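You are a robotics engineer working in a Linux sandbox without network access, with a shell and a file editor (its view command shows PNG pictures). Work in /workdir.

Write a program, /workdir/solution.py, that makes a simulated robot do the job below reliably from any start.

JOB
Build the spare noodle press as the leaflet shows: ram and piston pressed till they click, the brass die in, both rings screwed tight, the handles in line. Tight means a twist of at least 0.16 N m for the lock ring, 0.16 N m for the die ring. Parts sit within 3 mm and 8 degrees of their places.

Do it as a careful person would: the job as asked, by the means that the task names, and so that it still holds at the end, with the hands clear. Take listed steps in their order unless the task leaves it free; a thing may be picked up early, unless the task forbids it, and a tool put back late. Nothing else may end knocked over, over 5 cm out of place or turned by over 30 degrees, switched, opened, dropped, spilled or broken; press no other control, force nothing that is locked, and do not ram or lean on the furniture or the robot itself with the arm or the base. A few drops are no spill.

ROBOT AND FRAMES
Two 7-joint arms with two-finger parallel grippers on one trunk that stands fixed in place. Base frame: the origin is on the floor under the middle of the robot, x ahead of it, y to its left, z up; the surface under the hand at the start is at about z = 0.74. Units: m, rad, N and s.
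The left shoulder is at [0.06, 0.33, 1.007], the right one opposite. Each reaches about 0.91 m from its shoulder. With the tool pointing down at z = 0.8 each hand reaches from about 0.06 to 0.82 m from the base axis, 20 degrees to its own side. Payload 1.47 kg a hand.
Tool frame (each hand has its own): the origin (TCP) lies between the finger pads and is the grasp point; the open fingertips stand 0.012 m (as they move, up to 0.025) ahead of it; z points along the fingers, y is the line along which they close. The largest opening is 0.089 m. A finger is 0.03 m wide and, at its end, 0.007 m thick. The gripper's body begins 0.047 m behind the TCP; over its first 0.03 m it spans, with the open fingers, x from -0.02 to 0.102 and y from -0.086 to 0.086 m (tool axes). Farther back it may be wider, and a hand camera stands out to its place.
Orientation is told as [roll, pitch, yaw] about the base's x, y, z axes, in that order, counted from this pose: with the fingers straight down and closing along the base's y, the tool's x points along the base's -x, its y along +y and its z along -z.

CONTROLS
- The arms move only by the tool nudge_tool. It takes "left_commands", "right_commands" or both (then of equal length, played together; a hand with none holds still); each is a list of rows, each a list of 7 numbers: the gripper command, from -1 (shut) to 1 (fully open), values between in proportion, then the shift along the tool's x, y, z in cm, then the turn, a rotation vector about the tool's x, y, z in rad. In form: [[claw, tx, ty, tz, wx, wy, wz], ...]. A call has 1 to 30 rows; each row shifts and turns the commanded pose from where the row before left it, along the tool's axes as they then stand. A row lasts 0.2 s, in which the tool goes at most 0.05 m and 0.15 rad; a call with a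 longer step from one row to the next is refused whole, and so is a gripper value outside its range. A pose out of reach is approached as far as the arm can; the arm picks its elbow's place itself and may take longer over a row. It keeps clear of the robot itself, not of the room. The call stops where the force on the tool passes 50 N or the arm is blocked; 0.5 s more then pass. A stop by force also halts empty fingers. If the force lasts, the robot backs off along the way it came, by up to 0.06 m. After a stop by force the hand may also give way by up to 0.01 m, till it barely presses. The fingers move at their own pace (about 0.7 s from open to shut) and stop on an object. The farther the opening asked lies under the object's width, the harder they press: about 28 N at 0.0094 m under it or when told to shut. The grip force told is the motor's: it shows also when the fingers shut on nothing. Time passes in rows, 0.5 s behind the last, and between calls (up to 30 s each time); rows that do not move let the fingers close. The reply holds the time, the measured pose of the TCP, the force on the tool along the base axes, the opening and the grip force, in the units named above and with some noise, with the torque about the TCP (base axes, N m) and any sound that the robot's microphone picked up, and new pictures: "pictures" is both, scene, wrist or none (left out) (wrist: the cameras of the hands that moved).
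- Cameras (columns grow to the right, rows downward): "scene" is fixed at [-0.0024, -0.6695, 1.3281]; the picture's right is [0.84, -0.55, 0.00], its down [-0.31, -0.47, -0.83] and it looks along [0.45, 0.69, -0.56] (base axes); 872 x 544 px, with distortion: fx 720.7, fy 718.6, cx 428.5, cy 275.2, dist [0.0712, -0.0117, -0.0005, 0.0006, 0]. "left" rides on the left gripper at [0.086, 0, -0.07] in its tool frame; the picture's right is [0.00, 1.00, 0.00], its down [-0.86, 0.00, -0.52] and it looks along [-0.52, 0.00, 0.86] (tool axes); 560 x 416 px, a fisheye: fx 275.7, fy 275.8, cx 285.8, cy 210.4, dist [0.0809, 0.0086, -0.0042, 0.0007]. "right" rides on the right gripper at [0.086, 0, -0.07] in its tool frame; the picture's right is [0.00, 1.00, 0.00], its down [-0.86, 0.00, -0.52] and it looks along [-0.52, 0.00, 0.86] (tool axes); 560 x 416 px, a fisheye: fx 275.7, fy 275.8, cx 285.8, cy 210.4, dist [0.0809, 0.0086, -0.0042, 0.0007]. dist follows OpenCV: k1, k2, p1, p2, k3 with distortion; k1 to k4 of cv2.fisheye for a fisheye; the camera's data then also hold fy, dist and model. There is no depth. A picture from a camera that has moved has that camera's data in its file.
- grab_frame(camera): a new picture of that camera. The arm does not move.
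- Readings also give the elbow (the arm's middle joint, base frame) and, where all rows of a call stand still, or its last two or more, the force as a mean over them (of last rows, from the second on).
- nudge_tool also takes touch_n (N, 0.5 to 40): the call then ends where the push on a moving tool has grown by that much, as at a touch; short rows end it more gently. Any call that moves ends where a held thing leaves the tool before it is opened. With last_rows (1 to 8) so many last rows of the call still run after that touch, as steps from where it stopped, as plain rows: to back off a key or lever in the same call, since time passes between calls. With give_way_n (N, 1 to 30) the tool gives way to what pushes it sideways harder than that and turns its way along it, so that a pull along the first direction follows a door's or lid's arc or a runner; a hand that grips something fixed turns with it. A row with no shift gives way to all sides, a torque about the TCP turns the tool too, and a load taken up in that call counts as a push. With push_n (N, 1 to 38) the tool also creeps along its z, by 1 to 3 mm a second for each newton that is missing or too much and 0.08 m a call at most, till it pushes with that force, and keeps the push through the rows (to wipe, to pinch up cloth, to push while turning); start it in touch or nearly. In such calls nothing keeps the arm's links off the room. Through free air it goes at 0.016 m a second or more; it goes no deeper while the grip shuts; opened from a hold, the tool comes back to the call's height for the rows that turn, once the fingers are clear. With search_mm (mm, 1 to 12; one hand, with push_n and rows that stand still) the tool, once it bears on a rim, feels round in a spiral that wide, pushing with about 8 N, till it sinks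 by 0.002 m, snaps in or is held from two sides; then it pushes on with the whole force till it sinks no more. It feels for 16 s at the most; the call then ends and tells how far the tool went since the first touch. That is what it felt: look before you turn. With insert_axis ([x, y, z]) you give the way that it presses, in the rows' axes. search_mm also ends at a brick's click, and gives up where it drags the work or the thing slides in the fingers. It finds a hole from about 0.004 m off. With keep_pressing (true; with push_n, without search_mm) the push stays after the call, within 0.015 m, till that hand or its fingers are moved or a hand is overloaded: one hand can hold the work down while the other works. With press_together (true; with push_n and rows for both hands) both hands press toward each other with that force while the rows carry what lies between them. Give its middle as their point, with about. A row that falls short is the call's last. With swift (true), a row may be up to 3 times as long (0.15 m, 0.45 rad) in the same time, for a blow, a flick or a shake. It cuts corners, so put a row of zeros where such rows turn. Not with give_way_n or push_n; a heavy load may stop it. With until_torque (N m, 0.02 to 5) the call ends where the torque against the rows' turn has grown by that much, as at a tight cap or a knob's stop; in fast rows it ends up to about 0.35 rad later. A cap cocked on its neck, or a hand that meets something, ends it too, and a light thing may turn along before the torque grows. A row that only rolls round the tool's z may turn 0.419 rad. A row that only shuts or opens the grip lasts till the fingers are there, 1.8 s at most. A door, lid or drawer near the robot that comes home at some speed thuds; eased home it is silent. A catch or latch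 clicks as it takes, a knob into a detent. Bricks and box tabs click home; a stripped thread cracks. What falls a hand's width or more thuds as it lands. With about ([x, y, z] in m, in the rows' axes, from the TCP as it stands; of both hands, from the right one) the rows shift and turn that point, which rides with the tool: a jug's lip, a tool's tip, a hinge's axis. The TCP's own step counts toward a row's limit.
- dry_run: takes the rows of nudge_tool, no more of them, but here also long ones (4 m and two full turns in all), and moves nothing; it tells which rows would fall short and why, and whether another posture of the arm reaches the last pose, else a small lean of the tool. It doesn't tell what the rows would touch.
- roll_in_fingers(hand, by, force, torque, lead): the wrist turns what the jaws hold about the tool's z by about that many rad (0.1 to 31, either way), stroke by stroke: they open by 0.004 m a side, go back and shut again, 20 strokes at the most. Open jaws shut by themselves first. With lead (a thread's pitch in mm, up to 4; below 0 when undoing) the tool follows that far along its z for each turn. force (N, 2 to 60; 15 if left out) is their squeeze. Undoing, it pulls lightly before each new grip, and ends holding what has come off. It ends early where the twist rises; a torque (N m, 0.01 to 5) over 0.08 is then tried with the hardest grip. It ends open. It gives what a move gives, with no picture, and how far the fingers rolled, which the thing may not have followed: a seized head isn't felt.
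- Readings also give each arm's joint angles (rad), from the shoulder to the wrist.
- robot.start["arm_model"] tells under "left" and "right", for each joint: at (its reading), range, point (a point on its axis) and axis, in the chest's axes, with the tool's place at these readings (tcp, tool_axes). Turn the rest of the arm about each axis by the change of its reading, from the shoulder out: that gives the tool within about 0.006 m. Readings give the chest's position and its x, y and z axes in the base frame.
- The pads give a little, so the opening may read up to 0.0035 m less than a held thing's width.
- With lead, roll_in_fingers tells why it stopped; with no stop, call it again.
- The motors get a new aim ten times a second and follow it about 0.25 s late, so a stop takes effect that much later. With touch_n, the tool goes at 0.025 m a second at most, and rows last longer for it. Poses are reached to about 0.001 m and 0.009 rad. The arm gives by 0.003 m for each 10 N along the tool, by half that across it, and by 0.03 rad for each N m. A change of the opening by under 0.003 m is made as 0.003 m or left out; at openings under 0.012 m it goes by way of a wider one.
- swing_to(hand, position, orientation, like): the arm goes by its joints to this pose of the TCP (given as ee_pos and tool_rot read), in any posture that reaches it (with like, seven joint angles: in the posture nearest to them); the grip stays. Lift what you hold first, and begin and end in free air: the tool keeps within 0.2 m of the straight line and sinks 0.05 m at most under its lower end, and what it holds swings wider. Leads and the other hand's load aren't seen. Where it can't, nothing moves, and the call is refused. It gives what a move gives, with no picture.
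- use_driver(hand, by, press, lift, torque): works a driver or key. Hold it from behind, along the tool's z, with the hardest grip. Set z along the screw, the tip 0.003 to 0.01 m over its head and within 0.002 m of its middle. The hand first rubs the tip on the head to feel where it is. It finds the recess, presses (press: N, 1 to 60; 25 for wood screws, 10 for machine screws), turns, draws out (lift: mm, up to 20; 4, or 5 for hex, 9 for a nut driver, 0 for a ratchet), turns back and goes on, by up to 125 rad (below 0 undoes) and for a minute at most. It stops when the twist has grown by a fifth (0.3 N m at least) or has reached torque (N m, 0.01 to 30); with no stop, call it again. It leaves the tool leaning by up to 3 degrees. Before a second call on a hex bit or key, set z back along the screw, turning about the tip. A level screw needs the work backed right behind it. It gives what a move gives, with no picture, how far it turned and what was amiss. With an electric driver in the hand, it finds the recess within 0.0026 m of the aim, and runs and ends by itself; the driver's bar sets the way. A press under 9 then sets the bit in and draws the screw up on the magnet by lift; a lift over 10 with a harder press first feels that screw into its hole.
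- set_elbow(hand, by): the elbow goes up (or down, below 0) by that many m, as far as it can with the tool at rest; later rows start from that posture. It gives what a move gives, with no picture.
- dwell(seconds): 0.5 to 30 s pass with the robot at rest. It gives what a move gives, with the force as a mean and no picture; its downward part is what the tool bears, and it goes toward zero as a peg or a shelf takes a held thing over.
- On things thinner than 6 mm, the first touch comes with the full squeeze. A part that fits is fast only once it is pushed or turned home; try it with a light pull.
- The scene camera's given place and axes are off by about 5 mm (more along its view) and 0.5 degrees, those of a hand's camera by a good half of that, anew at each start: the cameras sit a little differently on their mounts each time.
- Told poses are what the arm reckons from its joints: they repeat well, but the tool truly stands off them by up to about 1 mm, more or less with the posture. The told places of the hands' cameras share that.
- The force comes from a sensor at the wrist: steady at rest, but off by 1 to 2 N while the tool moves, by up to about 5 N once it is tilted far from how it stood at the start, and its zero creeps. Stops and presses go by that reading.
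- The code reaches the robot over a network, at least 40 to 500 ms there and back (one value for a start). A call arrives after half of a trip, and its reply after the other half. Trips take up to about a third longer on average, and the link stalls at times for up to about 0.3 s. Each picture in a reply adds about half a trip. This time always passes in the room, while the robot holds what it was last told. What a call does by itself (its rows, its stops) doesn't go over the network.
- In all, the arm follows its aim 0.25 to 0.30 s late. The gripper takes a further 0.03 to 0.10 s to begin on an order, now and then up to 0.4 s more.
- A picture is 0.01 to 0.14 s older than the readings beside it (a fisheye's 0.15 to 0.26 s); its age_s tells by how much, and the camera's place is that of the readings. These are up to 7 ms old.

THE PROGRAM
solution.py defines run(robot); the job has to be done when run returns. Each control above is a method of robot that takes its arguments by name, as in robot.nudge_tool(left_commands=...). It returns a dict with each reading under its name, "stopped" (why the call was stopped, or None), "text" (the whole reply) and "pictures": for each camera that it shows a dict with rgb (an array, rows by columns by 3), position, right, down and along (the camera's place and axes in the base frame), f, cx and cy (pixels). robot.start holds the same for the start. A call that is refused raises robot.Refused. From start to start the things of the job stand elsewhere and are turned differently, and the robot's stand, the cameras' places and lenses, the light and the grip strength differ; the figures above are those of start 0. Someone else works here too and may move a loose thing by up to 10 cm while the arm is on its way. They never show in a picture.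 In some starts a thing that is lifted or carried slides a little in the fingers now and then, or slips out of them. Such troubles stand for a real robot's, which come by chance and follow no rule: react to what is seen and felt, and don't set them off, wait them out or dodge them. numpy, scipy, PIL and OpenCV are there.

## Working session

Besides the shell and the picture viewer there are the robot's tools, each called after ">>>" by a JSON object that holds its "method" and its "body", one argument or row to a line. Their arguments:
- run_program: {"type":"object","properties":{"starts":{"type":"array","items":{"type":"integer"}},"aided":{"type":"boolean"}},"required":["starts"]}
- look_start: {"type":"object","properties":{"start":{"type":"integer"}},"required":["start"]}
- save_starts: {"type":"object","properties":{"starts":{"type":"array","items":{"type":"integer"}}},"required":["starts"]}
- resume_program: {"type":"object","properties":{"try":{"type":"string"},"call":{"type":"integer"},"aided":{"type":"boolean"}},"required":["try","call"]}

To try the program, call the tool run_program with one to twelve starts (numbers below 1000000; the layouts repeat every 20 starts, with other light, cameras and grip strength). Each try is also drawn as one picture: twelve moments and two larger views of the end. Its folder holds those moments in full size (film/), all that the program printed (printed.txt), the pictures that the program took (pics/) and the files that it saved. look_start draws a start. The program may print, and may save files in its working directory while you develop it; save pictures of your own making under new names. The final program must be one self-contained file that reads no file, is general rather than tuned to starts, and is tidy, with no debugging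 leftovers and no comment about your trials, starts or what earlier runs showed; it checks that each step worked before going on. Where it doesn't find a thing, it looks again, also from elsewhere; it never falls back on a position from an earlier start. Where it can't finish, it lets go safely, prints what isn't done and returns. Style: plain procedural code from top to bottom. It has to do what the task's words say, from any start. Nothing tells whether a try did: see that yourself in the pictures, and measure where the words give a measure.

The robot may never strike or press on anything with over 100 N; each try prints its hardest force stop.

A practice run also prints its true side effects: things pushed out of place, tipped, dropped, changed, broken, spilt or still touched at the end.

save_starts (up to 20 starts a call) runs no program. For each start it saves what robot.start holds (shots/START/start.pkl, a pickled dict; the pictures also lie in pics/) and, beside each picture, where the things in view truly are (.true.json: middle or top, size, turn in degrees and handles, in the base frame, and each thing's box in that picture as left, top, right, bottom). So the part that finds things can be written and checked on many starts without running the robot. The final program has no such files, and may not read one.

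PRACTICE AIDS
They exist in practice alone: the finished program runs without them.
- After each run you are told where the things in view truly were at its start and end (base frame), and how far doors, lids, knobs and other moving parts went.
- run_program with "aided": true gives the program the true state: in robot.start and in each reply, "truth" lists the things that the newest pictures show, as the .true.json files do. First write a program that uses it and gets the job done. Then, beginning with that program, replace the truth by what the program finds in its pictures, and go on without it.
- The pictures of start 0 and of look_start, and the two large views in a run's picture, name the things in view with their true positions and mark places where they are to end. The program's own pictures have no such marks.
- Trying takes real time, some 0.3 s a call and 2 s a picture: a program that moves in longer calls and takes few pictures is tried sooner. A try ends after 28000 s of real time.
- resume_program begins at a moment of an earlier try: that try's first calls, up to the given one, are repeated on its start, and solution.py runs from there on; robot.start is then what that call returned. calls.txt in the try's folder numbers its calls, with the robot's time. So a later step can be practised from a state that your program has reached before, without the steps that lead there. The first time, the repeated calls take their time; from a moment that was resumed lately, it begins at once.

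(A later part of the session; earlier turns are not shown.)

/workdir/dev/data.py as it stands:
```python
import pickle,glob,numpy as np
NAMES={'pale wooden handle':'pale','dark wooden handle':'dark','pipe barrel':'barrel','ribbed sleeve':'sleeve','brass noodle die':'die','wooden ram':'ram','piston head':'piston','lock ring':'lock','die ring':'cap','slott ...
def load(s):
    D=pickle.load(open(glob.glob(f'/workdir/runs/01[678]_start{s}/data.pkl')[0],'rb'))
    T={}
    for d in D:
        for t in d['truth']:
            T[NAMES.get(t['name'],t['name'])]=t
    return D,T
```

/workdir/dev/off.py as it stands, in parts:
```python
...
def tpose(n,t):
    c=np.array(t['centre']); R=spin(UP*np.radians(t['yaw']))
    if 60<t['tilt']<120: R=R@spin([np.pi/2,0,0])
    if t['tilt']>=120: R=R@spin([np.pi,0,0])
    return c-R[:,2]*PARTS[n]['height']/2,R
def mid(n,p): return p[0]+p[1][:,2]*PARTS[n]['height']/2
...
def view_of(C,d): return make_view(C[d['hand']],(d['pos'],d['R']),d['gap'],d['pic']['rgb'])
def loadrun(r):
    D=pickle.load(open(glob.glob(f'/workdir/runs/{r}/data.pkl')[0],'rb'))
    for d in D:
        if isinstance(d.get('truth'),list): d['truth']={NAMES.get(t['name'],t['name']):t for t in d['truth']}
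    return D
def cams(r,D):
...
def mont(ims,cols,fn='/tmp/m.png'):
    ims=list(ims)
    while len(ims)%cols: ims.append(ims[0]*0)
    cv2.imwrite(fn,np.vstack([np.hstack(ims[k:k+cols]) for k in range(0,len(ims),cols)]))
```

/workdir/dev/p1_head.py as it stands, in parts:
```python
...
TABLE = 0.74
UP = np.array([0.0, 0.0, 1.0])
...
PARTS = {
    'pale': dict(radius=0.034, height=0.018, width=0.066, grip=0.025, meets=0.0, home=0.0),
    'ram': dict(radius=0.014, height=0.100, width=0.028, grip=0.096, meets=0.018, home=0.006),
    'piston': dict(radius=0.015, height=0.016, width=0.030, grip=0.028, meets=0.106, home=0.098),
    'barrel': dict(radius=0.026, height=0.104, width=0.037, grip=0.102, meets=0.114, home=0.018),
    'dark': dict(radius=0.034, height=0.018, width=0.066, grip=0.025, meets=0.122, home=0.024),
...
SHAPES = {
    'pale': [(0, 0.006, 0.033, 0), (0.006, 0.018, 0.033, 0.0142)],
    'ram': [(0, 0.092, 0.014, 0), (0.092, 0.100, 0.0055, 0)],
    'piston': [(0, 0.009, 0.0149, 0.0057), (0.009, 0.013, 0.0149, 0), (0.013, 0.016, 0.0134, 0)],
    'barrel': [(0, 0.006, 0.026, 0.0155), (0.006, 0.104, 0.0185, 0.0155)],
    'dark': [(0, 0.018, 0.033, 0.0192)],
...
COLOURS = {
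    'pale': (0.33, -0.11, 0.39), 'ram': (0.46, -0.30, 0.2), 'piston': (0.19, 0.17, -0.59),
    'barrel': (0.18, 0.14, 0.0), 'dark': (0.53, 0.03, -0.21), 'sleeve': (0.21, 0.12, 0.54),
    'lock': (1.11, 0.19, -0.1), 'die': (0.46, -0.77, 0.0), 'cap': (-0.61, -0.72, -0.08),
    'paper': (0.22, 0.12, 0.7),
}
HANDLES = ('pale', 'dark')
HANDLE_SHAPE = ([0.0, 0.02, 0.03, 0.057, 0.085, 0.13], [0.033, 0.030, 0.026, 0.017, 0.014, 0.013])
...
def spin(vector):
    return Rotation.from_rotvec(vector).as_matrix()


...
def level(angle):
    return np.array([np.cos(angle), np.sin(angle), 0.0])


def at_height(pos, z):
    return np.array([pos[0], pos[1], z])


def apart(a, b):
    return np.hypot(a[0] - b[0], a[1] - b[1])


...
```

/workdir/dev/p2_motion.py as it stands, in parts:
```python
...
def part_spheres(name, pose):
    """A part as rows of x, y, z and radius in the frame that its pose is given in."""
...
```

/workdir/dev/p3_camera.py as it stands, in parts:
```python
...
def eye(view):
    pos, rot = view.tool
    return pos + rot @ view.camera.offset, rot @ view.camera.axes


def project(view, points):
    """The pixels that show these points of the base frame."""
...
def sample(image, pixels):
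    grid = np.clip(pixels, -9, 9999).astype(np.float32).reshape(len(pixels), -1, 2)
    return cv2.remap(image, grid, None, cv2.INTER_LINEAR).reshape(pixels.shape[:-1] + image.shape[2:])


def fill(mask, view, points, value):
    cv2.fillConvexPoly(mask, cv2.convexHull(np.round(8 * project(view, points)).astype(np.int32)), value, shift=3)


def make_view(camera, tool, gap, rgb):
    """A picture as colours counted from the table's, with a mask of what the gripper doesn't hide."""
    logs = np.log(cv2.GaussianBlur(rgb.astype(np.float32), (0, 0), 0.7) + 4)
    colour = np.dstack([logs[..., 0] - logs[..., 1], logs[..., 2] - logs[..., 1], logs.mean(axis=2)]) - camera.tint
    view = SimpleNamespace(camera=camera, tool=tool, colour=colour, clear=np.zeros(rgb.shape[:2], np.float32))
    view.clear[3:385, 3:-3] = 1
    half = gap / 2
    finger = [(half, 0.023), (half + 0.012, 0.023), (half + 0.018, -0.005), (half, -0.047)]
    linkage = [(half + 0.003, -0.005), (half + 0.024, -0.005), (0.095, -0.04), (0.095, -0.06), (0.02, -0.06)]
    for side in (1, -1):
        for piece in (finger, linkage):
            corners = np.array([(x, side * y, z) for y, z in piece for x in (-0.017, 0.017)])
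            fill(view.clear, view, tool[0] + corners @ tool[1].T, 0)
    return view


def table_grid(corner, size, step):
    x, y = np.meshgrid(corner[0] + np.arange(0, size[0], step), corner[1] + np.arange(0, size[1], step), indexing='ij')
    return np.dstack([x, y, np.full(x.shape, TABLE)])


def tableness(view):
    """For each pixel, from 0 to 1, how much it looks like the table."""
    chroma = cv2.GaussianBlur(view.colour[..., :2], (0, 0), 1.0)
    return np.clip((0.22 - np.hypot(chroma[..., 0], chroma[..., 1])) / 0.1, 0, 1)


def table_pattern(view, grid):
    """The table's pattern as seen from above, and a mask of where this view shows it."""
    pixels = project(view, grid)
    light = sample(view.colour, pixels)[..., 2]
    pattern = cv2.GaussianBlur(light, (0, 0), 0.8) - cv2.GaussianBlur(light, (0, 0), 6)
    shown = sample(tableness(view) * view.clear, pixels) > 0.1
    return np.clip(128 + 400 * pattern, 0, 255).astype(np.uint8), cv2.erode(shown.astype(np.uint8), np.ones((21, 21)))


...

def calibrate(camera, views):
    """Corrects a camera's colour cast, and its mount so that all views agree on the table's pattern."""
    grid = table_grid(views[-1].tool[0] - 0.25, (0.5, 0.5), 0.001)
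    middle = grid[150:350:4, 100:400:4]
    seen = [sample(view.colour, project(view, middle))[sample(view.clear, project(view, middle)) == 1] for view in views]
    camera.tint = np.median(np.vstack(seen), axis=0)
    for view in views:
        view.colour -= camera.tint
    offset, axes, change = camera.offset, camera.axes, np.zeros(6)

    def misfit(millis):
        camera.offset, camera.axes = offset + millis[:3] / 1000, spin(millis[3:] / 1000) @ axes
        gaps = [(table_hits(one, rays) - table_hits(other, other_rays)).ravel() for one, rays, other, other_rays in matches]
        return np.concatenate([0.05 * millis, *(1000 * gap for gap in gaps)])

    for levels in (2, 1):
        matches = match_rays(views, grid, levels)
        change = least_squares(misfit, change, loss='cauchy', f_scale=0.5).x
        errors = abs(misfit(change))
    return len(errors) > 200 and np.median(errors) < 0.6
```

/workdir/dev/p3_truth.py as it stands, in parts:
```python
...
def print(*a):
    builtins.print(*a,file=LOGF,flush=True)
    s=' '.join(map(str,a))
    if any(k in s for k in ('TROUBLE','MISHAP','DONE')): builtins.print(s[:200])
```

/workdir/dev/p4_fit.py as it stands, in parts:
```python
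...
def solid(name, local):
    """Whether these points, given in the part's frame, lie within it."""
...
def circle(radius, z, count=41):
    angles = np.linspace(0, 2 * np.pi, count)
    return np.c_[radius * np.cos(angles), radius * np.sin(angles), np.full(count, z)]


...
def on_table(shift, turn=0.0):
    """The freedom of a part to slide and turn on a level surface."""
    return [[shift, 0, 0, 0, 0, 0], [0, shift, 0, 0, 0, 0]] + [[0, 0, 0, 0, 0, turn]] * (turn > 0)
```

View /tmp/a.png

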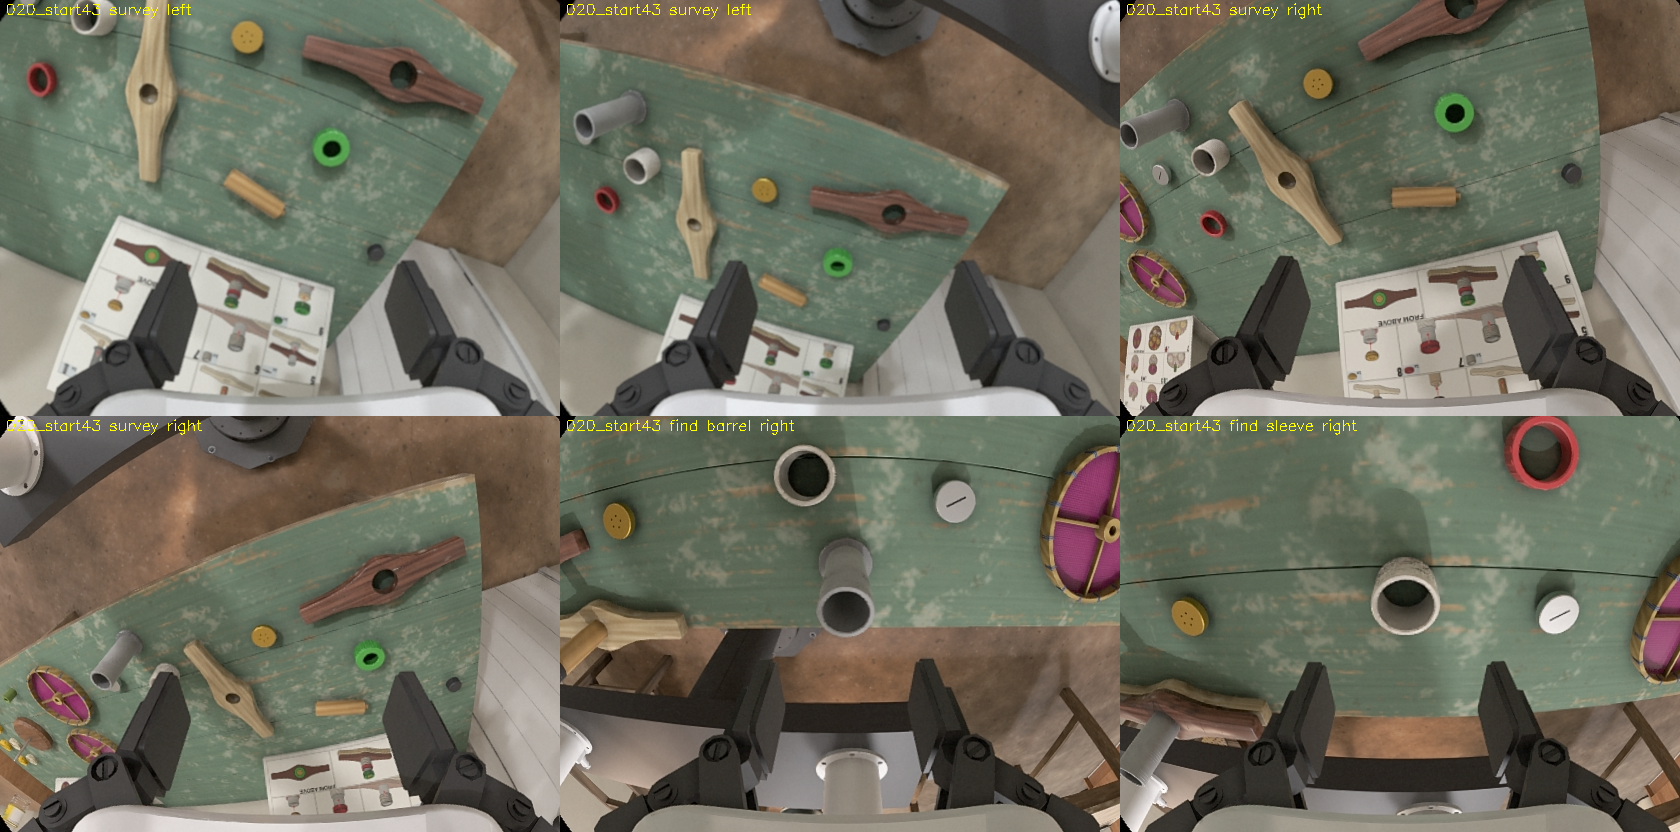

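```bash
cd /workdir/dev && python - <<'E'
s=open('p3_camera.py').read()
a=s.index('def calibrate'); b=s.index("    for view in views:\n        view.colour -=")
s=s[:a]+'''def table_colour(views, patch):
    """The commonest colour that the views show on this patch."""
    seen = [sample(view.colour, project(view, patch))[sample(view.clear, project(view, patch)) == 1] for view in views]
    colours = np.vstack(seen)
    some = colours[::len(colours) // 300 + 1]
    alike = np.linalg.norm(some[:, None, :2] - colours[:, :2], axis=2) < 0.12
    return np.median(colours[alike[alike.sum(axis=1).argmax()]], axis=0)


def calibrate(camera, views):
    """Corrects a camera's colour cast, and its mount so that all views agree on the table's pattern."""
    grid = table_grid(views[-1].tool[0] - 0.25, (0.5, 0.5), 0.001)
    camera.tint = table_colour(views, table_grid((0.4, -0.25), (0.2, 0.5), 0.008))
'''+s[b:]
open('p3_camera.py','w').write(s)
E
cat > p5_find.py <<'E'

# ---------------------------------------------------------------- finding parts on the table

def likeness(view, name):
    """For each pixel, from 0 to 1, how much it has the colour of this part."""
    colour = np.array(COLOURS[name], np.float32)
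    hue = 0.08 + 0.22 * np.linalg.norm(colour[:2] - COLOURS['paper'][:2])
    away = (cv2.GaussianBlur(view.colour, (0, 0), 1.0) - colour) / np.float32([hue, hue, 0.6])
    return (1 - tableness(view)) / (1 + ((away ** 2).sum(axis=2) / 3) ** 2)


def resting_poses(name):
    """The ways in which a part can lie on the table, each with its middle over the origin."""
    height, radius = PARTS[name]['height'], PARTS[name]['radius']
    tilts = [0] + [np.pi] * (name not in REVERSIBLE) + [np.pi / 2] * (name not in HANDLES)
    poses = []
    for tilt in tilts:
        lying = tilt == np.pi / 2
        sag = 0.076 * (lying and name == 'barrel')
        rot = spin([0, tilt + sag, 0] if lying else [tilt, 0, 0])
        poses.append(((TABLE + (radius - sag * height / 2 if lying else height / 2)) * UP - height / 2 * rot[:, 2], rot))
    return poses


def middle_of(name, pose):
    return pose[0] + PARTS[name]['height'] / 2 * pose[1][:, 2]


def is_lying(pose):
    return abs(pose[1][2, 2]) < 0.7


def guesses(views, likes, name, rest):
    """The likeliest poses of a part that rests in this way, from its colour in all views."""
    grid = table_grid(*AREA, 0.004) + (middle_of(name, rest)[2] - TABLE) * UP
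    votes, weights = 0, 0.3
    for view, like in zip(views, likes):
        pixels = project(view, grid)
        votes, weights = votes + sample(like * view.clear, pixels), weights + sample(view.clear, pixels)
    votes = votes / weights
    patch = table_grid((-0.148, -0.148), (0.298, 0.298), 0.004) + (grid[0, 0, 2] - TABLE) * UP
    turns = np.radians(np.arange(0, 180, 10)) if name in HANDLES or is_lying(rest) else [0.0]
    responses = []
    for turn in turns:
        body = solid(name, (patch @ spin(turn * UP) - rest[0]) @ rest[1]).astype(np.uint8)
        cv2.drawContours(body, cv2.findContours(body, cv2.RETR_EXTERNAL, cv2.CHAIN_APPROX_NONE)[0], -1, 1, -1)
        rim = cv2.dilate(body, np.ones((7, 7))) - cv2.dilate(body, np.ones((3, 3)))
        responses.append(cv2.filter2D(votes, -1, body / body.sum() - rim / rim.sum()))
    best, ways = np.max(responses, axis=0), np.argmax(responses, axis=0)
    peaks = np.argwhere((best == cv2.dilate(best, np.ones((11, 11)))) & (best > max(0.1, 0.4 * best.max())))
    poses = []
    for i, j in sorted(peaks, key=lambda peak: -best[tuple(peak)])[:3]:
        for turn in turns[ways[i, j]] + np.array([0, np.pi][:1 + (is_lying(rest) and name not in REVERSIBLE)]):
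            poses.append((at_height(grid[i, j], 0) + spin(turn * UP) @ rest[0], spin(turn * UP) @ rest[1]))
    return poses


def silhouette_match(view, like, name, pose):
    """How far the part's silhouette has its colour and is surrounded by table; 0 if it is out of sight."""
    body = np.zeros(like.shape, np.uint8)
    if name in HANDLES:
        corners = [[(x, side * y, z) for side in (1, -1) for z in (0.004, 0.014)] for x, y in zip(*HANDLE_SHAPE)]
        pieces = [np.multiply(a + b, [side, 1, 1]) for a, b in zip(corners, corners[1:]) for side in (1, -1)]
    else:
        pieces = [np.vstack([circle(radius, bottom), circle(radius, top)]) for bottom, top, radius, _ in SHAPES[name]]
    for piece in pieces:
        fill(body, view, pose[0] + piece @ pose[1].T, 1)
    rim = (cv2.dilate(body, np.ones((11, 11))) > cv2.dilate(body, np.ones((3, 3)))) & (view.clear > 0)
    for bottom, top, _, bore in SHAPES[name]:
        if bore > 0:
            nearer = top if (eye(view)[0] - pose[0]) @ pose[1][:, 2] > top else bottom
            fill(body, view, pose[0] + circle(bore, nearer) @ pose[1].T, 0)
    shown = (body > 0) & (view.clear > 0)
    return like[shown].mean() * tableness(view)[rim].mean() if shown.any() and rim.any() else 0.0


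def in_sight(view, name, pose):
    spheres = part_spheres(name, pose)
    points = np.vstack([spheres[:, :3] + spheres[:, 3:] * level(angle) for angle in np.arange(4) * np.pi / 2])
    return sample(view.clear, project(view, points)).mean() > 0.75


def sighting(views, likes, name, guess):
    """Fits a guess to the nearest views that show it; returns its colour match, edge strength and pose."""
    near = sorted((k for k, view in enumerate(views) if in_sight(view, name, guess)),
                  key=lambda k: np.linalg.norm(eye(views[k])[0] - guess[0]))[:4]
    if not near:
        return 0.0, 0.0, guess
    turn = 0.08 if name in HANDLES else 0.15 * is_lying(guess)
    pose, edges = fit([views[k] for k in near], name, guess, on_table(0.004, turn))
    matches = sorted(silhouette_match(views[k], likes[k], name, pose) for k in near)
    return np.mean(matches[len(near) // 3:]), edges, pose


def find(views, name):
    """Looks for a part all over the table; returns its pose, or None."""
    likes = [likeness(view, name) for view in views]
    found = [sighting(views, likes, name, guess) for rest in resting_poses(name) for guess in guesses(views, likes, name, rest)]
    found.sort(key=lambda s: -s[0] - 2 * s[1])  # DBG
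    return found  # DBG
E
cat >> p1_head.py <<'E'
REVERSIBLE = ('dark', 'sleeve', 'lock')
AREA = ((0.15, -0.62), (0.9, 1.2))
E
cat > t8.py <<'E'
from off import *
import sys
R=[os.path.basename(os.path.dirname(p)) for p in sorted(glob.glob(f'/workdir/runs/{sys.argv[1]}/data.pkl'))]
for r in R:
    D=loadrun(r); C=cams(r,D); L=D[:8] if len(D)!=24 else [D[i] for i in (0,1,2,3,4,12,13,14,15,16)]
    V=[view_of(C,d) for d in L]; T={}
    for d in L: T.update(d['truth'])
    t0=time.time(); out=[]
    for n in PARTS:
        F=find(V,n); p=tpose(n,T[n])
        desc=lambda f:'%.2f/%.2f/%d/%.0f'%(f[0],f[1],np.degrees(np.arccos(np.clip(f[2][1][:,2]@p[1][:,2],-1,1))),1000*apart(mid(n,f[2]),mid(n,p)))
        out.append(n+' '+' '.join(desc(f) for f in F[:3]))
    print(r,round(time.time()-t0,1)); print('   '+'\n   '.join(out))
E
rm /tmp/cal_*43.pkl; time python t8.py '020_start4[1-3]'
```

```text
Traceback (most recent call last):
  File "/workdir/dev/t8.py", line 10, in <module>
    F=find(V,n); p=tpose(n,T[n])
  File "p5_find", line 98, in find
  File "p5_find", line 90, in sighting
  File "p4_fit", line 106, in on_table
TypeError: can't multiply sequence by non-int of type 'numpy.bool'

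real	0m1.242s
user	0m1.515s
sys	0m0.147s
```

```bash
cd /workdir/dev && sed -i 's/\[\[0, 0, 0, 0, 0, turn\]\] \* (turn > 0)/([[0, 0, 0, 0, 0, turn]] if turn else [])/' p4_fit.py && sed -i 's/    return abs(pose\[1\]\[2, 2\]) < 0.7/    return bool(abs(pose[1][2, 2]) < 0.7)/' p5_find.py && time python t8.py '020_start4[1-3]'
```

```text
020_start41 6.2
   pale 0.84/0.58/0/2 0.82/0.53/179/2 0.33/0.21/180/538
   ram 0.82/0.60/0/1 0.80/0.54/179/8 0.43/0.39/135/523
   piston 0.51/0.57/0/1 0.50/0.45/180/1 0.57/0.41/89/9
   barrel 0.43/0.32/0/381 0.37/0.25/180/369 0.03/0.25/0/374
   dark 0.78/0.61/0/0 0.22/0.18/0/422 0.14/0.20/0/297
   sleeve 0.78/0.66/0/1 0.62/0.45/89/4 0.49/0.29/0/380
   lock 0.76/0.74/0/0 0.30/0.52/89/1 0.00/0.32/0/607
   die 0.85/0.70/0/1 0.76/0.58/180/0 0.66/0.44/89/7
   cap 0.60/0.72/0/1 0.55/0.52/180/2 0.33/0.45/89/8
020_start42 5.8
   pale 0.90/0.65/0/1 0.91/0.61/180/1 0.18/0.36/180/283
   ram 0.81/0.55/1/1 0.80/0.50/178/8 0.40/0.44/46/246
   piston 0.55/0.58/0/1 0.54/0.47/180/1 0.66/0.41/89/5
   barrel 0.69/0.55/0/0 0.47/0.39/180/0 0.00/0.24/94/300
   dark 0.79/0.63/0/1 0.21/0.30/0/519 0.16/0.32/0/181
   sleeve 0.45/0.50/89/1 0.37/0.28/0/309 0.23/0.29/89/104
   lock 0.71/0.76/0/0 0.15/0.56/89/8 0.06/0.49/0/562
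   die 0.82/0.69/0/1 0.73/0.59/180/0 0.63/0.43/89/5
   cap 0.61/0.74/0/1 0.55/0.55/89/10 0.57/0.54/179/3
020_start43 left True 10 [ 2.29 -1.4  -2.89] [-0.2  -0.19  4.41]
020_start43 right True 12 [-0.72  1.24 -0.71] [-0.15 -0.23  4.3 ]
020_start43 7.1
   pale 0.88/0.61/0/1 0.87/0.55/179/1 0.30/0.19/179/260
   ram 0.85/0.53/0/2 0.83/0.47/179/9 0.45/0.37/59/175
   piston 0.56/0.52/0/2 0.56/0.44/180/2 0.62/0.37/89/8
   barrel 0.84/0.53/0/1 0.65/0.37/180/1 0.00/0.24/94/276
   dark 0.86/0.59/0/1 0.06/0.33/0/440 0.27/0.19/0/345
   sleeve 0.55/0.48/89/4 0.41/0.34/89/328 0.54/0.25/0/88
   lock 0.73/0.74/0/1 0.32/0.47/89/9 0.06/0.50/0/248
   die 0.87/0.70/0/0 0.82/0.55/179/1 0.59/0.41/89/9
   cap 0.85/0.70/0/1 0.78/0.54/179/3 0.46/0.46/89/4
real	0m22.462s
user	0m37.076s
sys	0m0.490s
```

```bash
cd /workdir/dev && cat > t9.py <<'E'
from off import *
ims=[]
for r,n in (('020_start41','barrel'),('020_start42','sleeve'),('020_start43','sleeve')):
    D=loadrun(r); C=cams(r,D); L=D[:8]; V=[view_of(C,d) for d in L]; T={}
    for d in L: T.update(d['truth'])
    rest=resting_poses(n)[0]; grid = table_grid(*AREA, 0.004) + (middle_of(n, rest)[2] - TABLE) * UP
    votes, weights = 0, 0.3
    for view in V:
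        pixels = project(view, grid); like=likeness(view,n)
        votes, weights = votes + sample(like * view.clear, pixels), weights + sample(view.clear, pixels)
    im=cv2.cvtColor(cv2.resize((255*votes/weights).astype(np.uint8),(555,416)),cv2.COLOR_GRAY2BGR); im=cv2.copyMakeBorder(im,0,0,0,5,0)
    c=T[n]['centre']; cv2.circle(im,(int((c[1]+.62)/1.2*555),int((c[0]-.15)/.9*416)),25,(0,0,255),1)
    k=min(range(8),key=lambda k:apart(V[k].tool[0],c))
    ims+= [im,L[k]['pic']['rgb'][:,:,::-1],cv2.cvtColor((255*likeness(V[k],n)*V[k].clear).astype(np.uint8),cv2.COLOR_GRAY2BGR)]
    print(T[n],[in_sight(v,n,tpose(n,T[n])) for v in V])
mont(ims,3)
E
python t9.py
```

```text
{'name': 'pipe barrel', 'centre': [0.574, 0.09, 0.792], 'size': [0.052, 0.052, 0.104], 'yaw': -123.0, 'tilt': 0, 'foot_top_z': [0.74, 0.844]} [np.True_, np.True_, np.True_, np.True_, np.True_, np.False_, np.False_, np.False_]
{'name': 'ribbed sleeve', 'centre': [0.566, -0.104, 0.759], 'size': [0.046, 0.046, 0.038], 'yaw': -82.0, 'tilt': 0, 'foot_top_z': [0.74, 0.778]} [np.True_, np.False_, np.True_, np.True_, np.True_, np.True_, np.True_, np.True_]
{'name': 'ribbed sleeve', 'centre': [0.509, -0.29, 0.759], 'size': [0.046, 0.046, 0.038], 'yaw': -75.0, 'tilt': 0, 'foot_top_z': [0.74, 0.778]} [np.False_, np.False_, np.False_, np.True_, np.True_, np.True_, np.True_, np.False_]
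```

View /tmp/m.png

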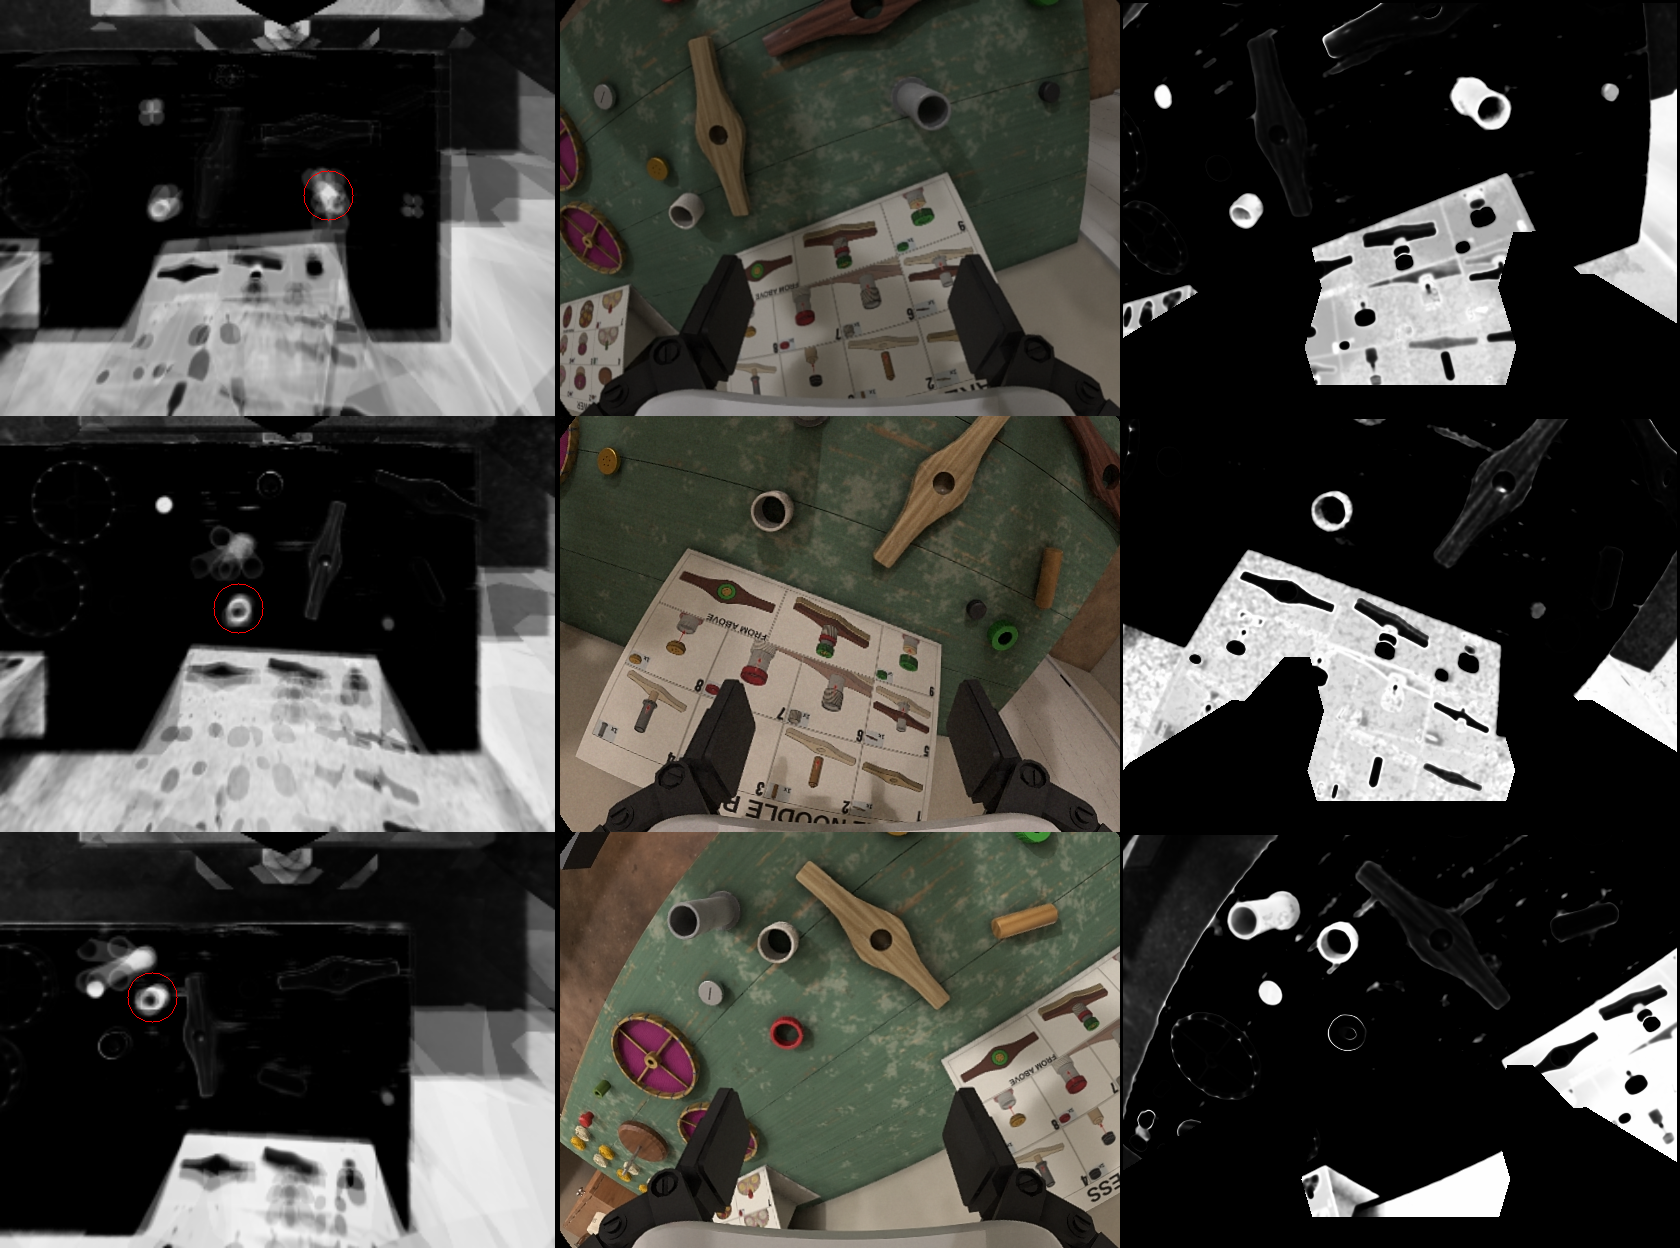

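```bash
cd /workdir/dev && python - <<'E'
s=open('p5_find.py').read()
a=s.index('def guesses'); b=s.index('def silhouette_match')
s=s[:a]+'''def from_above(views, images, grid):
    """The mean of these images over the views that show each cell of the grid."""
    total, weight = 0, 0.2
    for view, image in zip(views, images):
        pixels = project(view, grid)
        total, weight = total + sample(image * view.clear, pixels), weight + sample(view.clear, pixels)
    return total / weight


def guesses(views, likes, name, rest):
    """The likeliest poses of a part that rests in this way: its colour, with table all round."""
    height = (middle_of(name, rest)[2] - TABLE) * UP
    grid, patch = table_grid(*AREA, 0.004) + height, table_grid((-0.152, -0.152), (0.306, 0.306), 0.004) + height
    votes, table = from_above(views, likes, grid), from_above(views, [view.table for view in views], grid)
    turns = np.radians(np.arange(0, 180, 10)) if name in HANDLES or is_lying(rest) else [0.0]
    responses = []
    for turn in turns:
        body = solid(name, (patch @ spin(turn * UP) - rest[0]) @ rest[1]).astype(np.uint8)
        cv2.drawContours(body, cv2.findContours(body, cv2.RETR_EXTERNAL, cv2.CHAIN_APPROX_NONE)[0], -1, 1, -1)
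        rim = cv2.dilate(body, np.ones((9, 9))) - cv2.dilate(body, np.ones((3, 3)))
        responses.append(cv2.filter2D(votes, -1, body / body.sum()) * cv2.filter2D(table, -1, rim / rim.sum()))
    best, ways = np.max(responses, axis=0), np.argmax(responses, axis=0)
    peaks = np.argwhere((best == cv2.dilate(best, np.ones((15, 15)))) & (best > max(0.12, 0.45 * best.max())))
    poses = []
    for i, j in sorted(peaks, key=lambda peak: -best[tuple(peak)])[:6]:
        for turn in turns[ways[i, j]] + np.array([0, np.pi][:1 + (is_lying(rest) and name not in REVERSIBLE)]):
            poses.append((at_height(grid[i, j], 0) + spin(turn * UP) @ rest[0], spin(turn * UP) @ rest[1]))
    return poses


'''+s[b:]
s=s.replace("tableness(view)","view.table")
s=s.replace("""    if not near:
        return 0.0, 0.0, guess
""","""    if max((silhouette_match(views[k], likes[k], name, guess) for k in near), default=0) < 0.25:
        return 0.0, 0.0, guess
""")
open('p5_find.py','w').write(s)
s=open('p3_camera.py').read()
s=s.replace("""    view = SimpleNamespace(camera=camera, tool=tool, colour=colour, clear=np.zeros(rgb.shape[:2], np.float32))
""","""    view = SimpleNamespace(camera=camera, tool=tool, colour=colour, table=tableness(colour), clear=np.zeros_like(logs[..., 0]))
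""")
a=s.index('def tableness'); b=s.index('def table_pattern')
s=s[:a]+s[b:]
s=s.replace('def make_view','''def tableness(colour):
    """For each pixel, from 0 to 1, how much it looks like the table."""
    chroma = cv2.GaussianBlur(colour[..., :2], (0, 0), 1.0)
    return np.clip((0.22 - np.hypot(chroma[..., 0], chroma[..., 1])) / 0.1, 0, 1)


def make_view''')
s=s.replace("tableness(view) * view.clear","tableness(view.colour) * view.clear")
open('p3_camera.py','w').write(s)
E
cat > t8.py <<'E'
from off import *
import sys
cv2.setNumThreads(1)
R=[os.path.basename(os.path.dirname(p)) for p in sorted(glob.glob(f'/workdir/runs/{sys.argv[1]}/data.pkl'))]
for r in R:
    D=loadrun(r); C=cams(r,D); L=D[:8] if len(D)!=24 else [D[i] for i in (0,1,2,3,4,12,13,14,15,16)]
    V=[view_of(C,d) for d in L]; T={}
    for d in L: T.update(d['truth'])
    t0=time.time(); out=[]
    for n in PARTS:
        F=find(V,n); p=tpose(n,T[n])
        ang=lambda f:np.degrees(np.arccos(np.clip(f[2][1][:,2]@p[1][:,2],-1,1))); dist=lambda f:1000*apart(mid(n,f[2]),mid(n,p))
        good=[f for f in F if ang(f)<10 and dist(f)<4]; same=[f for f in F if ang(f)>=10 and dist(f)<20]; far=[f for f in F if dist(f)>=20]
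        print('R',r,n,*['%.2f %.2f'%(G[0][:2] if G else (0,0)) for G in (good,same,far)],'%.0f'%ang(same[0]) if same else -1,round(time.time()-t0,1))
E
export OMP_NUM_THREADS=1 OPENBLAS_NUM_THREADS=1; (python t8.py '02[01]_*' > /tmp/o1.txt &  python t8.py '01[678]_*' > /tmp/o2.txt; wait); cat > t8b.py <<'E'
import numpy as np
np.set_printoptions(precision=2,suppress=True,linewidth=200)
S={}
for f in ('/tmp/o1.txt','/tmp/o2.txt'):
    for l in open(f):
        p=l.split()
        if p[0]!='R':
            if p[2]!='True': print(l)
            continue
        v=np.array(p[3:],float); S.setdefault(p[2],[]).append(v)
        if v[0]+2*v[1]<max(v[2]+2*v[3],v[4]+2*v[5])+0.05: print(l.strip())
for n,v in S.items():
    v=np.array(v); print(n,'good min',v[:,:2].min(0),'med',np.median(v[:,:2],0),'same max',v[:,2:4].max(0),'edge margin min',(v[:,1]-v[:,3]).min().round(2),'far max',v[:,4:6].max(0),(v[:,4]+2*v[:,5]).max().round(2),'good sum min',(v[:,0]+2*v[:,1]).min().round(2),v[:,-1].mean().round(1))
E
python t8b.py
```

```text
R 020_start45 die 0.00 0.00 0.83 0.58 0.30 0.33 180 8.0
R 020_start45 cap 0.00 0.00 0.77 0.56 0.00 0.00 180 8.7
R 020_start46 ram 0.69 0.51 0.67 0.53 0.43 0.36 180 2.5
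R 020_start47 ram 0.86 0.53 0.85 0.55 0.43 0.39 179 1.8
R 020_start49 barrel 0.00 0.00 0.00 0.00 0.51 0.28 -1 5.2
R 020_start50 ram 0.72 0.52 0.71 0.52 0.36 0.35 180 2.5
R 020_start50 barrel 0.00 0.00 0.38 0.25 0.43 0.45 94 4.9
R 021_start46 ram 0.69 0.51 0.68 0.53 0.42 0.36 180 2.7
R 021_start52 ram 0.92 0.53 0.92 0.56 0.38 0.43 179 2.0
R 021_start58 sleeve 0.00 0.00 0.34 0.46 0.41 0.33 90 5.0
R 016_start20 ram 0.00 0.00 0.00 0.00 0.83 0.45 -1 2.4
R 016_start20 piston 0.00 0.00 0.25 0.19 0.23 0.54 90 4.1
R 016_start20 dark 0.00 0.00 0.00 0.00 0.28 0.40 -1 5.8
R 016_start20 sleeve 0.00 0.00 0.43 0.48 0.23 0.36 90 6.6
R 016_start20 cap 0.37 0.36 0.31 0.31 0.36 0.40 180 8.6
R 016_start23 piston 0.00 0.00 0.00 0.00 0.29 0.48 180 4.1
R 016_start23 dark 0.00 0.00 0.00 0.00 0.41 0.48 -1 6.7
R 016_start23 sleeve 0.00 0.00 0.46 0.48 0.39 0.37 90 7.8
R 017_start21 pale 0.85 0.54 0.85 0.52 0.33 0.29 180 1.0
R 017_start21 ram 0.00 0.00 0.00 0.00 0.81 0.47 173 2.5
R 017_start21 piston 0.00 0.00 0.00 0.00 0.34 0.51 -1 4.3
R 017_start21 barrel 0.00 0.00 0.00 0.00 0.63 0.31 -1 6.2
R 017_start21 dark 0.00 0.00 0.00 0.00 0.81 0.52 -1 6.8
R 017_start21 sleeve 0.00 0.00 0.62 0.44 0.45 0.27 90 7.8
R 017_start21 lock 0.00 0.00 0.25 0.52 0.24 0.41 90 8.3
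R 017_start21 die 0.00 0.00 0.79 0.52 0.30 0.33 180 9.1
R 017_start21 cap 0.00 0.00 0.00 0.00 0.53 0.45 -1 10.1
R 017_start22 pale 0.00 0.00 0.82 0.54 0.00 0.00 180 0.7
R 017_start22 ram 0.00 0.00 0.78 0.40 0.54 0.31 178 2.2
R 017_start22 piston 0.00 0.00 0.61 0.36 0.32 0.28 180 3.2
R 017_start22 dark 0.00 0.00 0.00 0.00 0.32 0.43 -1 5.4
R 017_start22 sleeve 0.00 0.00 0.52 0.47 0.46 0.27 90 6.3
R 017_start22 cap 0.00 0.00 0.44 0.49 0.00 0.00 180 8.7
R 017_start24 pale 0.00 0.00 0.83 0.56 0.29 0.24 180 1.1
R 017_start24 ram 0.00 0.00 0.78 0.43 0.47 0.34 176 3.1
R 017_start24 piston 0.00 0.00 0.62 0.32 0.28 0.40 180 4.8
R 017_start24 barrel 0.00 0.00 0.00 0.00 0.37 0.22 -1 6.9
R 017_start24 dark 0.00 0.00 0.00 0.00 0.22 0.21 -1 7.4
R 017_start24 sleeve 0.00 0.00 0.00 0.00 0.69 0.47 -1 8.4
R 017_start24 lock 0.00 0.00 0.00 0.00 0.64 0.65 -1 8.9
R 017_start24 die 0.00 0.00 0.00 0.00 0.67 0.52 -1 9.8
R 017_start24 cap 0.00 0.00 0.38 0.36 0.64 0.52 90 10.7
R 017_start25 pale 0.00 0.00 0.61 0.42 0.26 0.24 180 1.0
R 017_start25 ram 0.00 0.00 0.00 0.00 0.88 0.45 -1 2.5
R 017_start25 piston 0.00 0.00 0.00 0.00 0.27 0.49 -1 4.1
R 017_start25 barrel 0.00 0.00 0.36 0.29 0.46 0.31 180 5.5
R 017_start25 dark 0.00 0.00 0.00 0.00 0.49 0.37 -1 6.2
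R 017_start25 sleeve 0.00 0.00 0.00 0.00 0.38 0.33 -1 6.8
R 017_start25 lock 0.00 0.00 0.00 0.00 0.47 0.53 -1 7.3
R 017_start25 die 0.00 0.00 0.00 0.00 0.66 0.40 -1 8.8
R 017_start25 cap 0.00 0.00 0.00 0.00 0.26 0.26 -1 9.6
R 017_start26 pale 0.48 0.36 0.47 0.36 0.28 0.23 180 1.0
R 017_start26 ram 0.00 0.00 0.24 0.16 0.50 0.42 90 2.5
R 017_start26 piston 0.42 0.39 0.46 0.31 0.33 0.51 90 4.3
R 017_start26 barrel 0.00 0.00 0.44 0.21 0.38 0.22 94 5.9
R 017_start26 dark 0.00 0.00 0.00 0.00 0.30 0.20 -1 6.6
R 017_start26 sleeve 0.00 0.00 0.48 0.48 0.46 0.22 90 7.6
R 017_start27 pale 0.00 0.00 0.00 0.00 0.85 0.57 -1 0.8
R 017_start27 ram 0.00 0.00 0.00 0.00 0.78 0.42 -1 2.8
R 017_start27 piston 0.00 0.00 0.63 0.32 0.59 0.33 180 3.9
R 017_start27 barrel 0.00 0.00 0.00 0.00 0.35 0.25 -1 4.8
R 017_start27 dark 0.00 0.00 0.00 0.00 0.62 0.40 -1 5.3
R 017_start27 sleeve 0.00 0.00 0.00 0.00 0.40 0.40 -1 5.9
R 017_start27 lock 0.00 0.00 0.00 0.00 0.16 0.31 -1 6.4
R 017_start27 die 0.00 0.00 0.00 0.00 0.54 0.39 -1 7.1
R 017_start27 cap 0.00 0.00 0.00 0.00 0.68 0.60 -1 7.8
R 017_start28 pale 0.00 0.00 0.70 0.51 0.00 0.00 180 0.6
R 017_start28 ram 0.00 0.00 0.80 0.39 0.43 0.34 172 2.5
R 017_start28 piston 0.00 0.00 0.66 0.33 0.17 0.51 180 4.4
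R 017_start28 barrel 0.00 0.00 0.00 0.00 0.67 0.33 -1 6.4
R 017_start28 dark 0.00 0.00 0.00 0.00 0.29 0.17 -1 6.9
R 017_start28 sleeve 0.00 0.00 0.00 0.00 0.81 0.57 -1 7.9
R 017_start28 lock 0.00 0.00 0.00 0.00 0.65 0.61 -1 8.4
R 017_start28 die 0.00 0.00 0.00 0.00 0.65 0.43 -1 9.1
R 017_start29 pale 0.00 0.00 0.79 0.48 0.33 0.22 180 0.8
R 017_start29 ram 0.00 0.00 0.37 0.28 0.65 0.41 90 2.4
R 017_start29 piston 0.00 0.00 0.00 0.00 0.29 0.48 -1 4.3
R 017_start29 barrel 0.00 0.00 0.44 0.35 0.41 0.34 180 6.1
R 017_start29 dark 0.00 0.00 0.00 0.00 0.57 0.45 -1 6.8
R 017_start29 sleeve 0.00 0.00 0.46 0.37 0.37 0.22 90 7.8
R 017_start29 lock 0.00 0.00 0.21 0.45 0.00 0.00 90 8.3
R 017_start29 die 0.00 0.00 0.84 0.52 0.23 0.38 180 9.1
R 017_start29 cap 0.00 0.00 0.49 0.44 0.40 0.39 90 9.9
R 017_start30 ram 0.00 0.00 0.25 0.25 0.55 0.37 52 2.4
R 017_start30 piston 0.00 0.00 0.00 0.00 0.70 0.42 180 4.2
R 017_start30 dark 0.00 0.00 0.00 0.00 0.78 0.51 -1 6.2
R 017_start30 sleeve 0.00 0.00 0.00 0.00 0.41 0.28 -1 7.2
R 017_start30 cap 0.00 0.00 0.00 0.00 0.71 0.58 -1 9.0
R 018_start31 pale 0.00 0.00 0.00 0.00 0.84 0.55 -1 0.7
R 018_start31 ram 0.00 0.00 0.00 0.00 0.73 0.44 -1 2.3
R 018_start31 piston 0.00 0.00 0.00 0.00 0.55 0.42 -1 3.5
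R 018_start31 barrel 0.00 0.00 0.00 0.00 0.67 0.44 -1 4.7
R 018_start31 dark 0.00 0.00 0.00 0.00 0.45 0.43 -1 5.3
R 018_start31 sleeve 0.00 0.00 0.00 0.00 0.41 0.44 -1 6.1
R 018_start31 lock 0.00 0.00 0.00 0.00 0.72 0.59 -1 6.6
R 018_start31 die 0.00 0.00 0.00 0.00 0.58 0.41 -1 7.3
R 018_start31 cap 0.00 0.00 0.74 0.47 0.00 0.00 180 8.1
R 018_start32 ram 0.00 0.00 0.43 0.36 0.44 0.42 174 2.4
R 018_start32 barrel 0.00 0.00 0.65 0.30 0.44 0.48 94 4.6
R 018_start32 dark 0.00 0.00 0.00 0.00 0.37 0.30 -1 5.2
R 018_start32 sleeve 0.00 0.00 0.30 0.50 0.38 0.29 90 6.0
R 018_start32 cap 0.00 0.00 0.79 0.50 0.00 0.00 180 7.8
R 018_start33 pale 0.00 0.00 0.00 0.00 0.81 0.52 -1 0.8
R 018_start33 piston 0.22 0.27 0.25 0.25 0.24 0.45 90 4.1
R 018_start33 barrel 0.00 0.00 0.00 0.00 0.70 0.33 -1 5.6
R 018_start33 sleeve 0.00 0.00 0.40 0.41 0.20 0.34 90 7.2
R 018_start33 lock 0.34 0.34 0.00 0.00 0.24 0.48 90 7.7
R 018_start33 die 0.00 0.00 0.56 0.33 0.86 0.55 90 8.6
R 018_start34 barrel 0.00 0.00 0.52 0.34 0.43 0.29 180 5.4
R 018_start34 sleeve 0.00 0.00 0.55 0.46 0.55 0.31 90 6.9
R 018_start34 lock 0.00 0.00 0.26 0.46 0.00 0.00 90 7.4
R 018_start34 die 0.00 0.00 0.80 0.51 0.00 0.00 180 8.1
R 018_start35 pale 0.00 0.00 0.00 0.00 0.70 0.40 -1 1.1
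R 018_start35 ram 0.00 0.00 0.30 0.23 0.57 0.41 90 2.4
R 018_start35 piston 0.00 0.00 0.66 0.34 0.30 0.25 180 3.8
R 018_start35 barrel 0.00 0.00 0.00 0.00 0.37 0.37 -1 5.0
R 018_start35 dark 0.00 0.00 0.00 0.00 0.36 0.30 -1 5.7
R 018_start35 sleeve 0.00 0.00 0.00 0.00 0.39 0.23 -1 6.7
R 018_start35 lock 0.00 0.00 0.00 0.00 0.73 0.61 -1 7.2
R 018_start35 die 0.00 0.00 0.00 0.00 0.75 0.54 -1 8.1
R 018_start35 cap 0.00 0.00 0.00 0.00 0.64 0.55 -1 9.0
R 018_start36 pale 0.00 0.00 0.43 0.33 0.45 0.27 180 0.8
R 018_start36 ram 0.00 0.00 0.74 0.42 0.41 0.39 175 2.2
R 018_start36 barrel 0.00 0.00 0.45 0.23 0.23 0.37 94 5.4
R 018_start36 dark 0.00 0.00 0.00 0.00 0.35 0.33 -1 5.9
R 018_start36 sleeve 0.00 0.00 0.46 0.39 0.42 0.36 90 7.0
R 018_start36 cap 0.00 0.00 0.29 0.38 0.42 0.42 90 9.3
R 018_start37 pale 0.00 0.00 0.91 0.55 0.00 0.00 180 0.6
R 018_start37 ram 0.00 0.00 0.80 0.43 0.43 0.33 178 1.9
R 018_start37 barrel 0.00 0.00 0.53 0.41 0.32 0.30 180 5.1
R 018_start37 sleeve 0.00 0.00 0.52 0.48 0.50 0.40 90 6.7
R 018_start37 lock 0.00 0.00 0.22 0.49 0.00 0.00 90 7.2
R 018_start38 pale 0.00 0.00 0.89 0.55 0.33 0.24 180 0.7
R 018_start38 ram 0.00 0.00 0.85 0.40 0.39 0.32 175 2.4
R 018_start38 piston 0.00 0.00 0.56 0.33 0.24 0.37 90 3.9
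R 018_start38 barrel 0.00 0.00 0.26 0.16 0.65 0.33 94 5.7
R 018_start38 dark 0.00 0.00 0.00 0.00 0.28 0.17 -1 6.1
R 018_start38 sleeve 0.00 0.00 0.33 0.45 0.47 0.25 90 6.9
R 018_start38 lock 0.00 0.00 0.23 0.45 0.00 0.00 90 7.4
R 018_start38 die 0.00 0.00 0.56 0.38 0.86 0.59 90 8.0
R 018_start38 cap 0.00 0.00 0.69 0.50 0.27 0.33 180 9.0
R 018_start39 pale 0.00 0.00 0.84 0.62 0.00 0.00 180 0.6
R 018_start39 ram 0.00 0.00 0.84 0.43 0.45 0.36 177 2.4
R 018_start39 piston 0.00 0.00 0.65 0.38 0.26 0.54 90 4.0
R 018_start39 barrel 0.00 0.00 0.61 0.34 0.27 0.33 180 5.3
R 018_start39 dark 0.00 0.00 0.00 0.00 0.37 0.49 -1 6.0
R 018_start39 sleeve 0.00 0.00 0.45 0.46 0.53 0.28 90 6.8
R 018_start39 lock 0.00 0.00 0.34 0.54 0.00 0.00 90 7.3
R 018_start39 die 0.00 0.00 0.77 0.48 0.00 0.00 180 7.9
R 018_start39 cap 0.00 0.00 0.45 0.46 0.00 0.00 90 8.7
pale good min [0. 0.] med [0.82 0.6 ] same max [0.91 0.65] edge margin min -0.62 far max [0.85 0.57] 1.99 good sum min 0.0 0.8
ram good min [0. 0.] med [0.77 0.52] same max [0.92 0.57] edge margin min -0.43 far max [0.88 0.47] 1.78 good sum min 0.0 2.3
piston good min [0. 0.] med [0.52 0.51] same max [0.68 0.47] edge margin min -0.38 far max [0.7  0.54] 1.54 good sum min 0.0 3.6
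barrel good min [0. 0.] med [0.62 0.48] same max [0.66 0.41] edge margin min -0.41 far max [0.7  0.48] 1.55 good sum min 0.0 5.2
dark good min [0. 0.] med [0.77 0.59] same max [0. 0.] edge margin min 0.0 far max [0.81 0.52] 1.85 good sum min 0.0 5.7
sleeve good min [0. 0.] med [0.33 0.3 ] same max [0.64 0.51] edge margin min -0.5 far max [0.81 0.57] 1.95 good sum min 0.0 6.6
lock good min [0. 0.] med [0.71 0.71] same max [0.39 0.56] edge margin min -0.54 far max [0.73 0.65] 1.95 good sum min 0.0 7.0
die good min [0. 0.] med [0.83 0.67] same max [0.86 0.59] edge margin min -0.58 far max [0.86 0.59] 2.04 good sum min 0.0 7.8
cap good min [0. 0.] med [0.72 0.68] same max [0.81 0.58] edge margin min -0.56 far max [0.71 0.6 ] 1.88 good sum min 0.0 8.6
```

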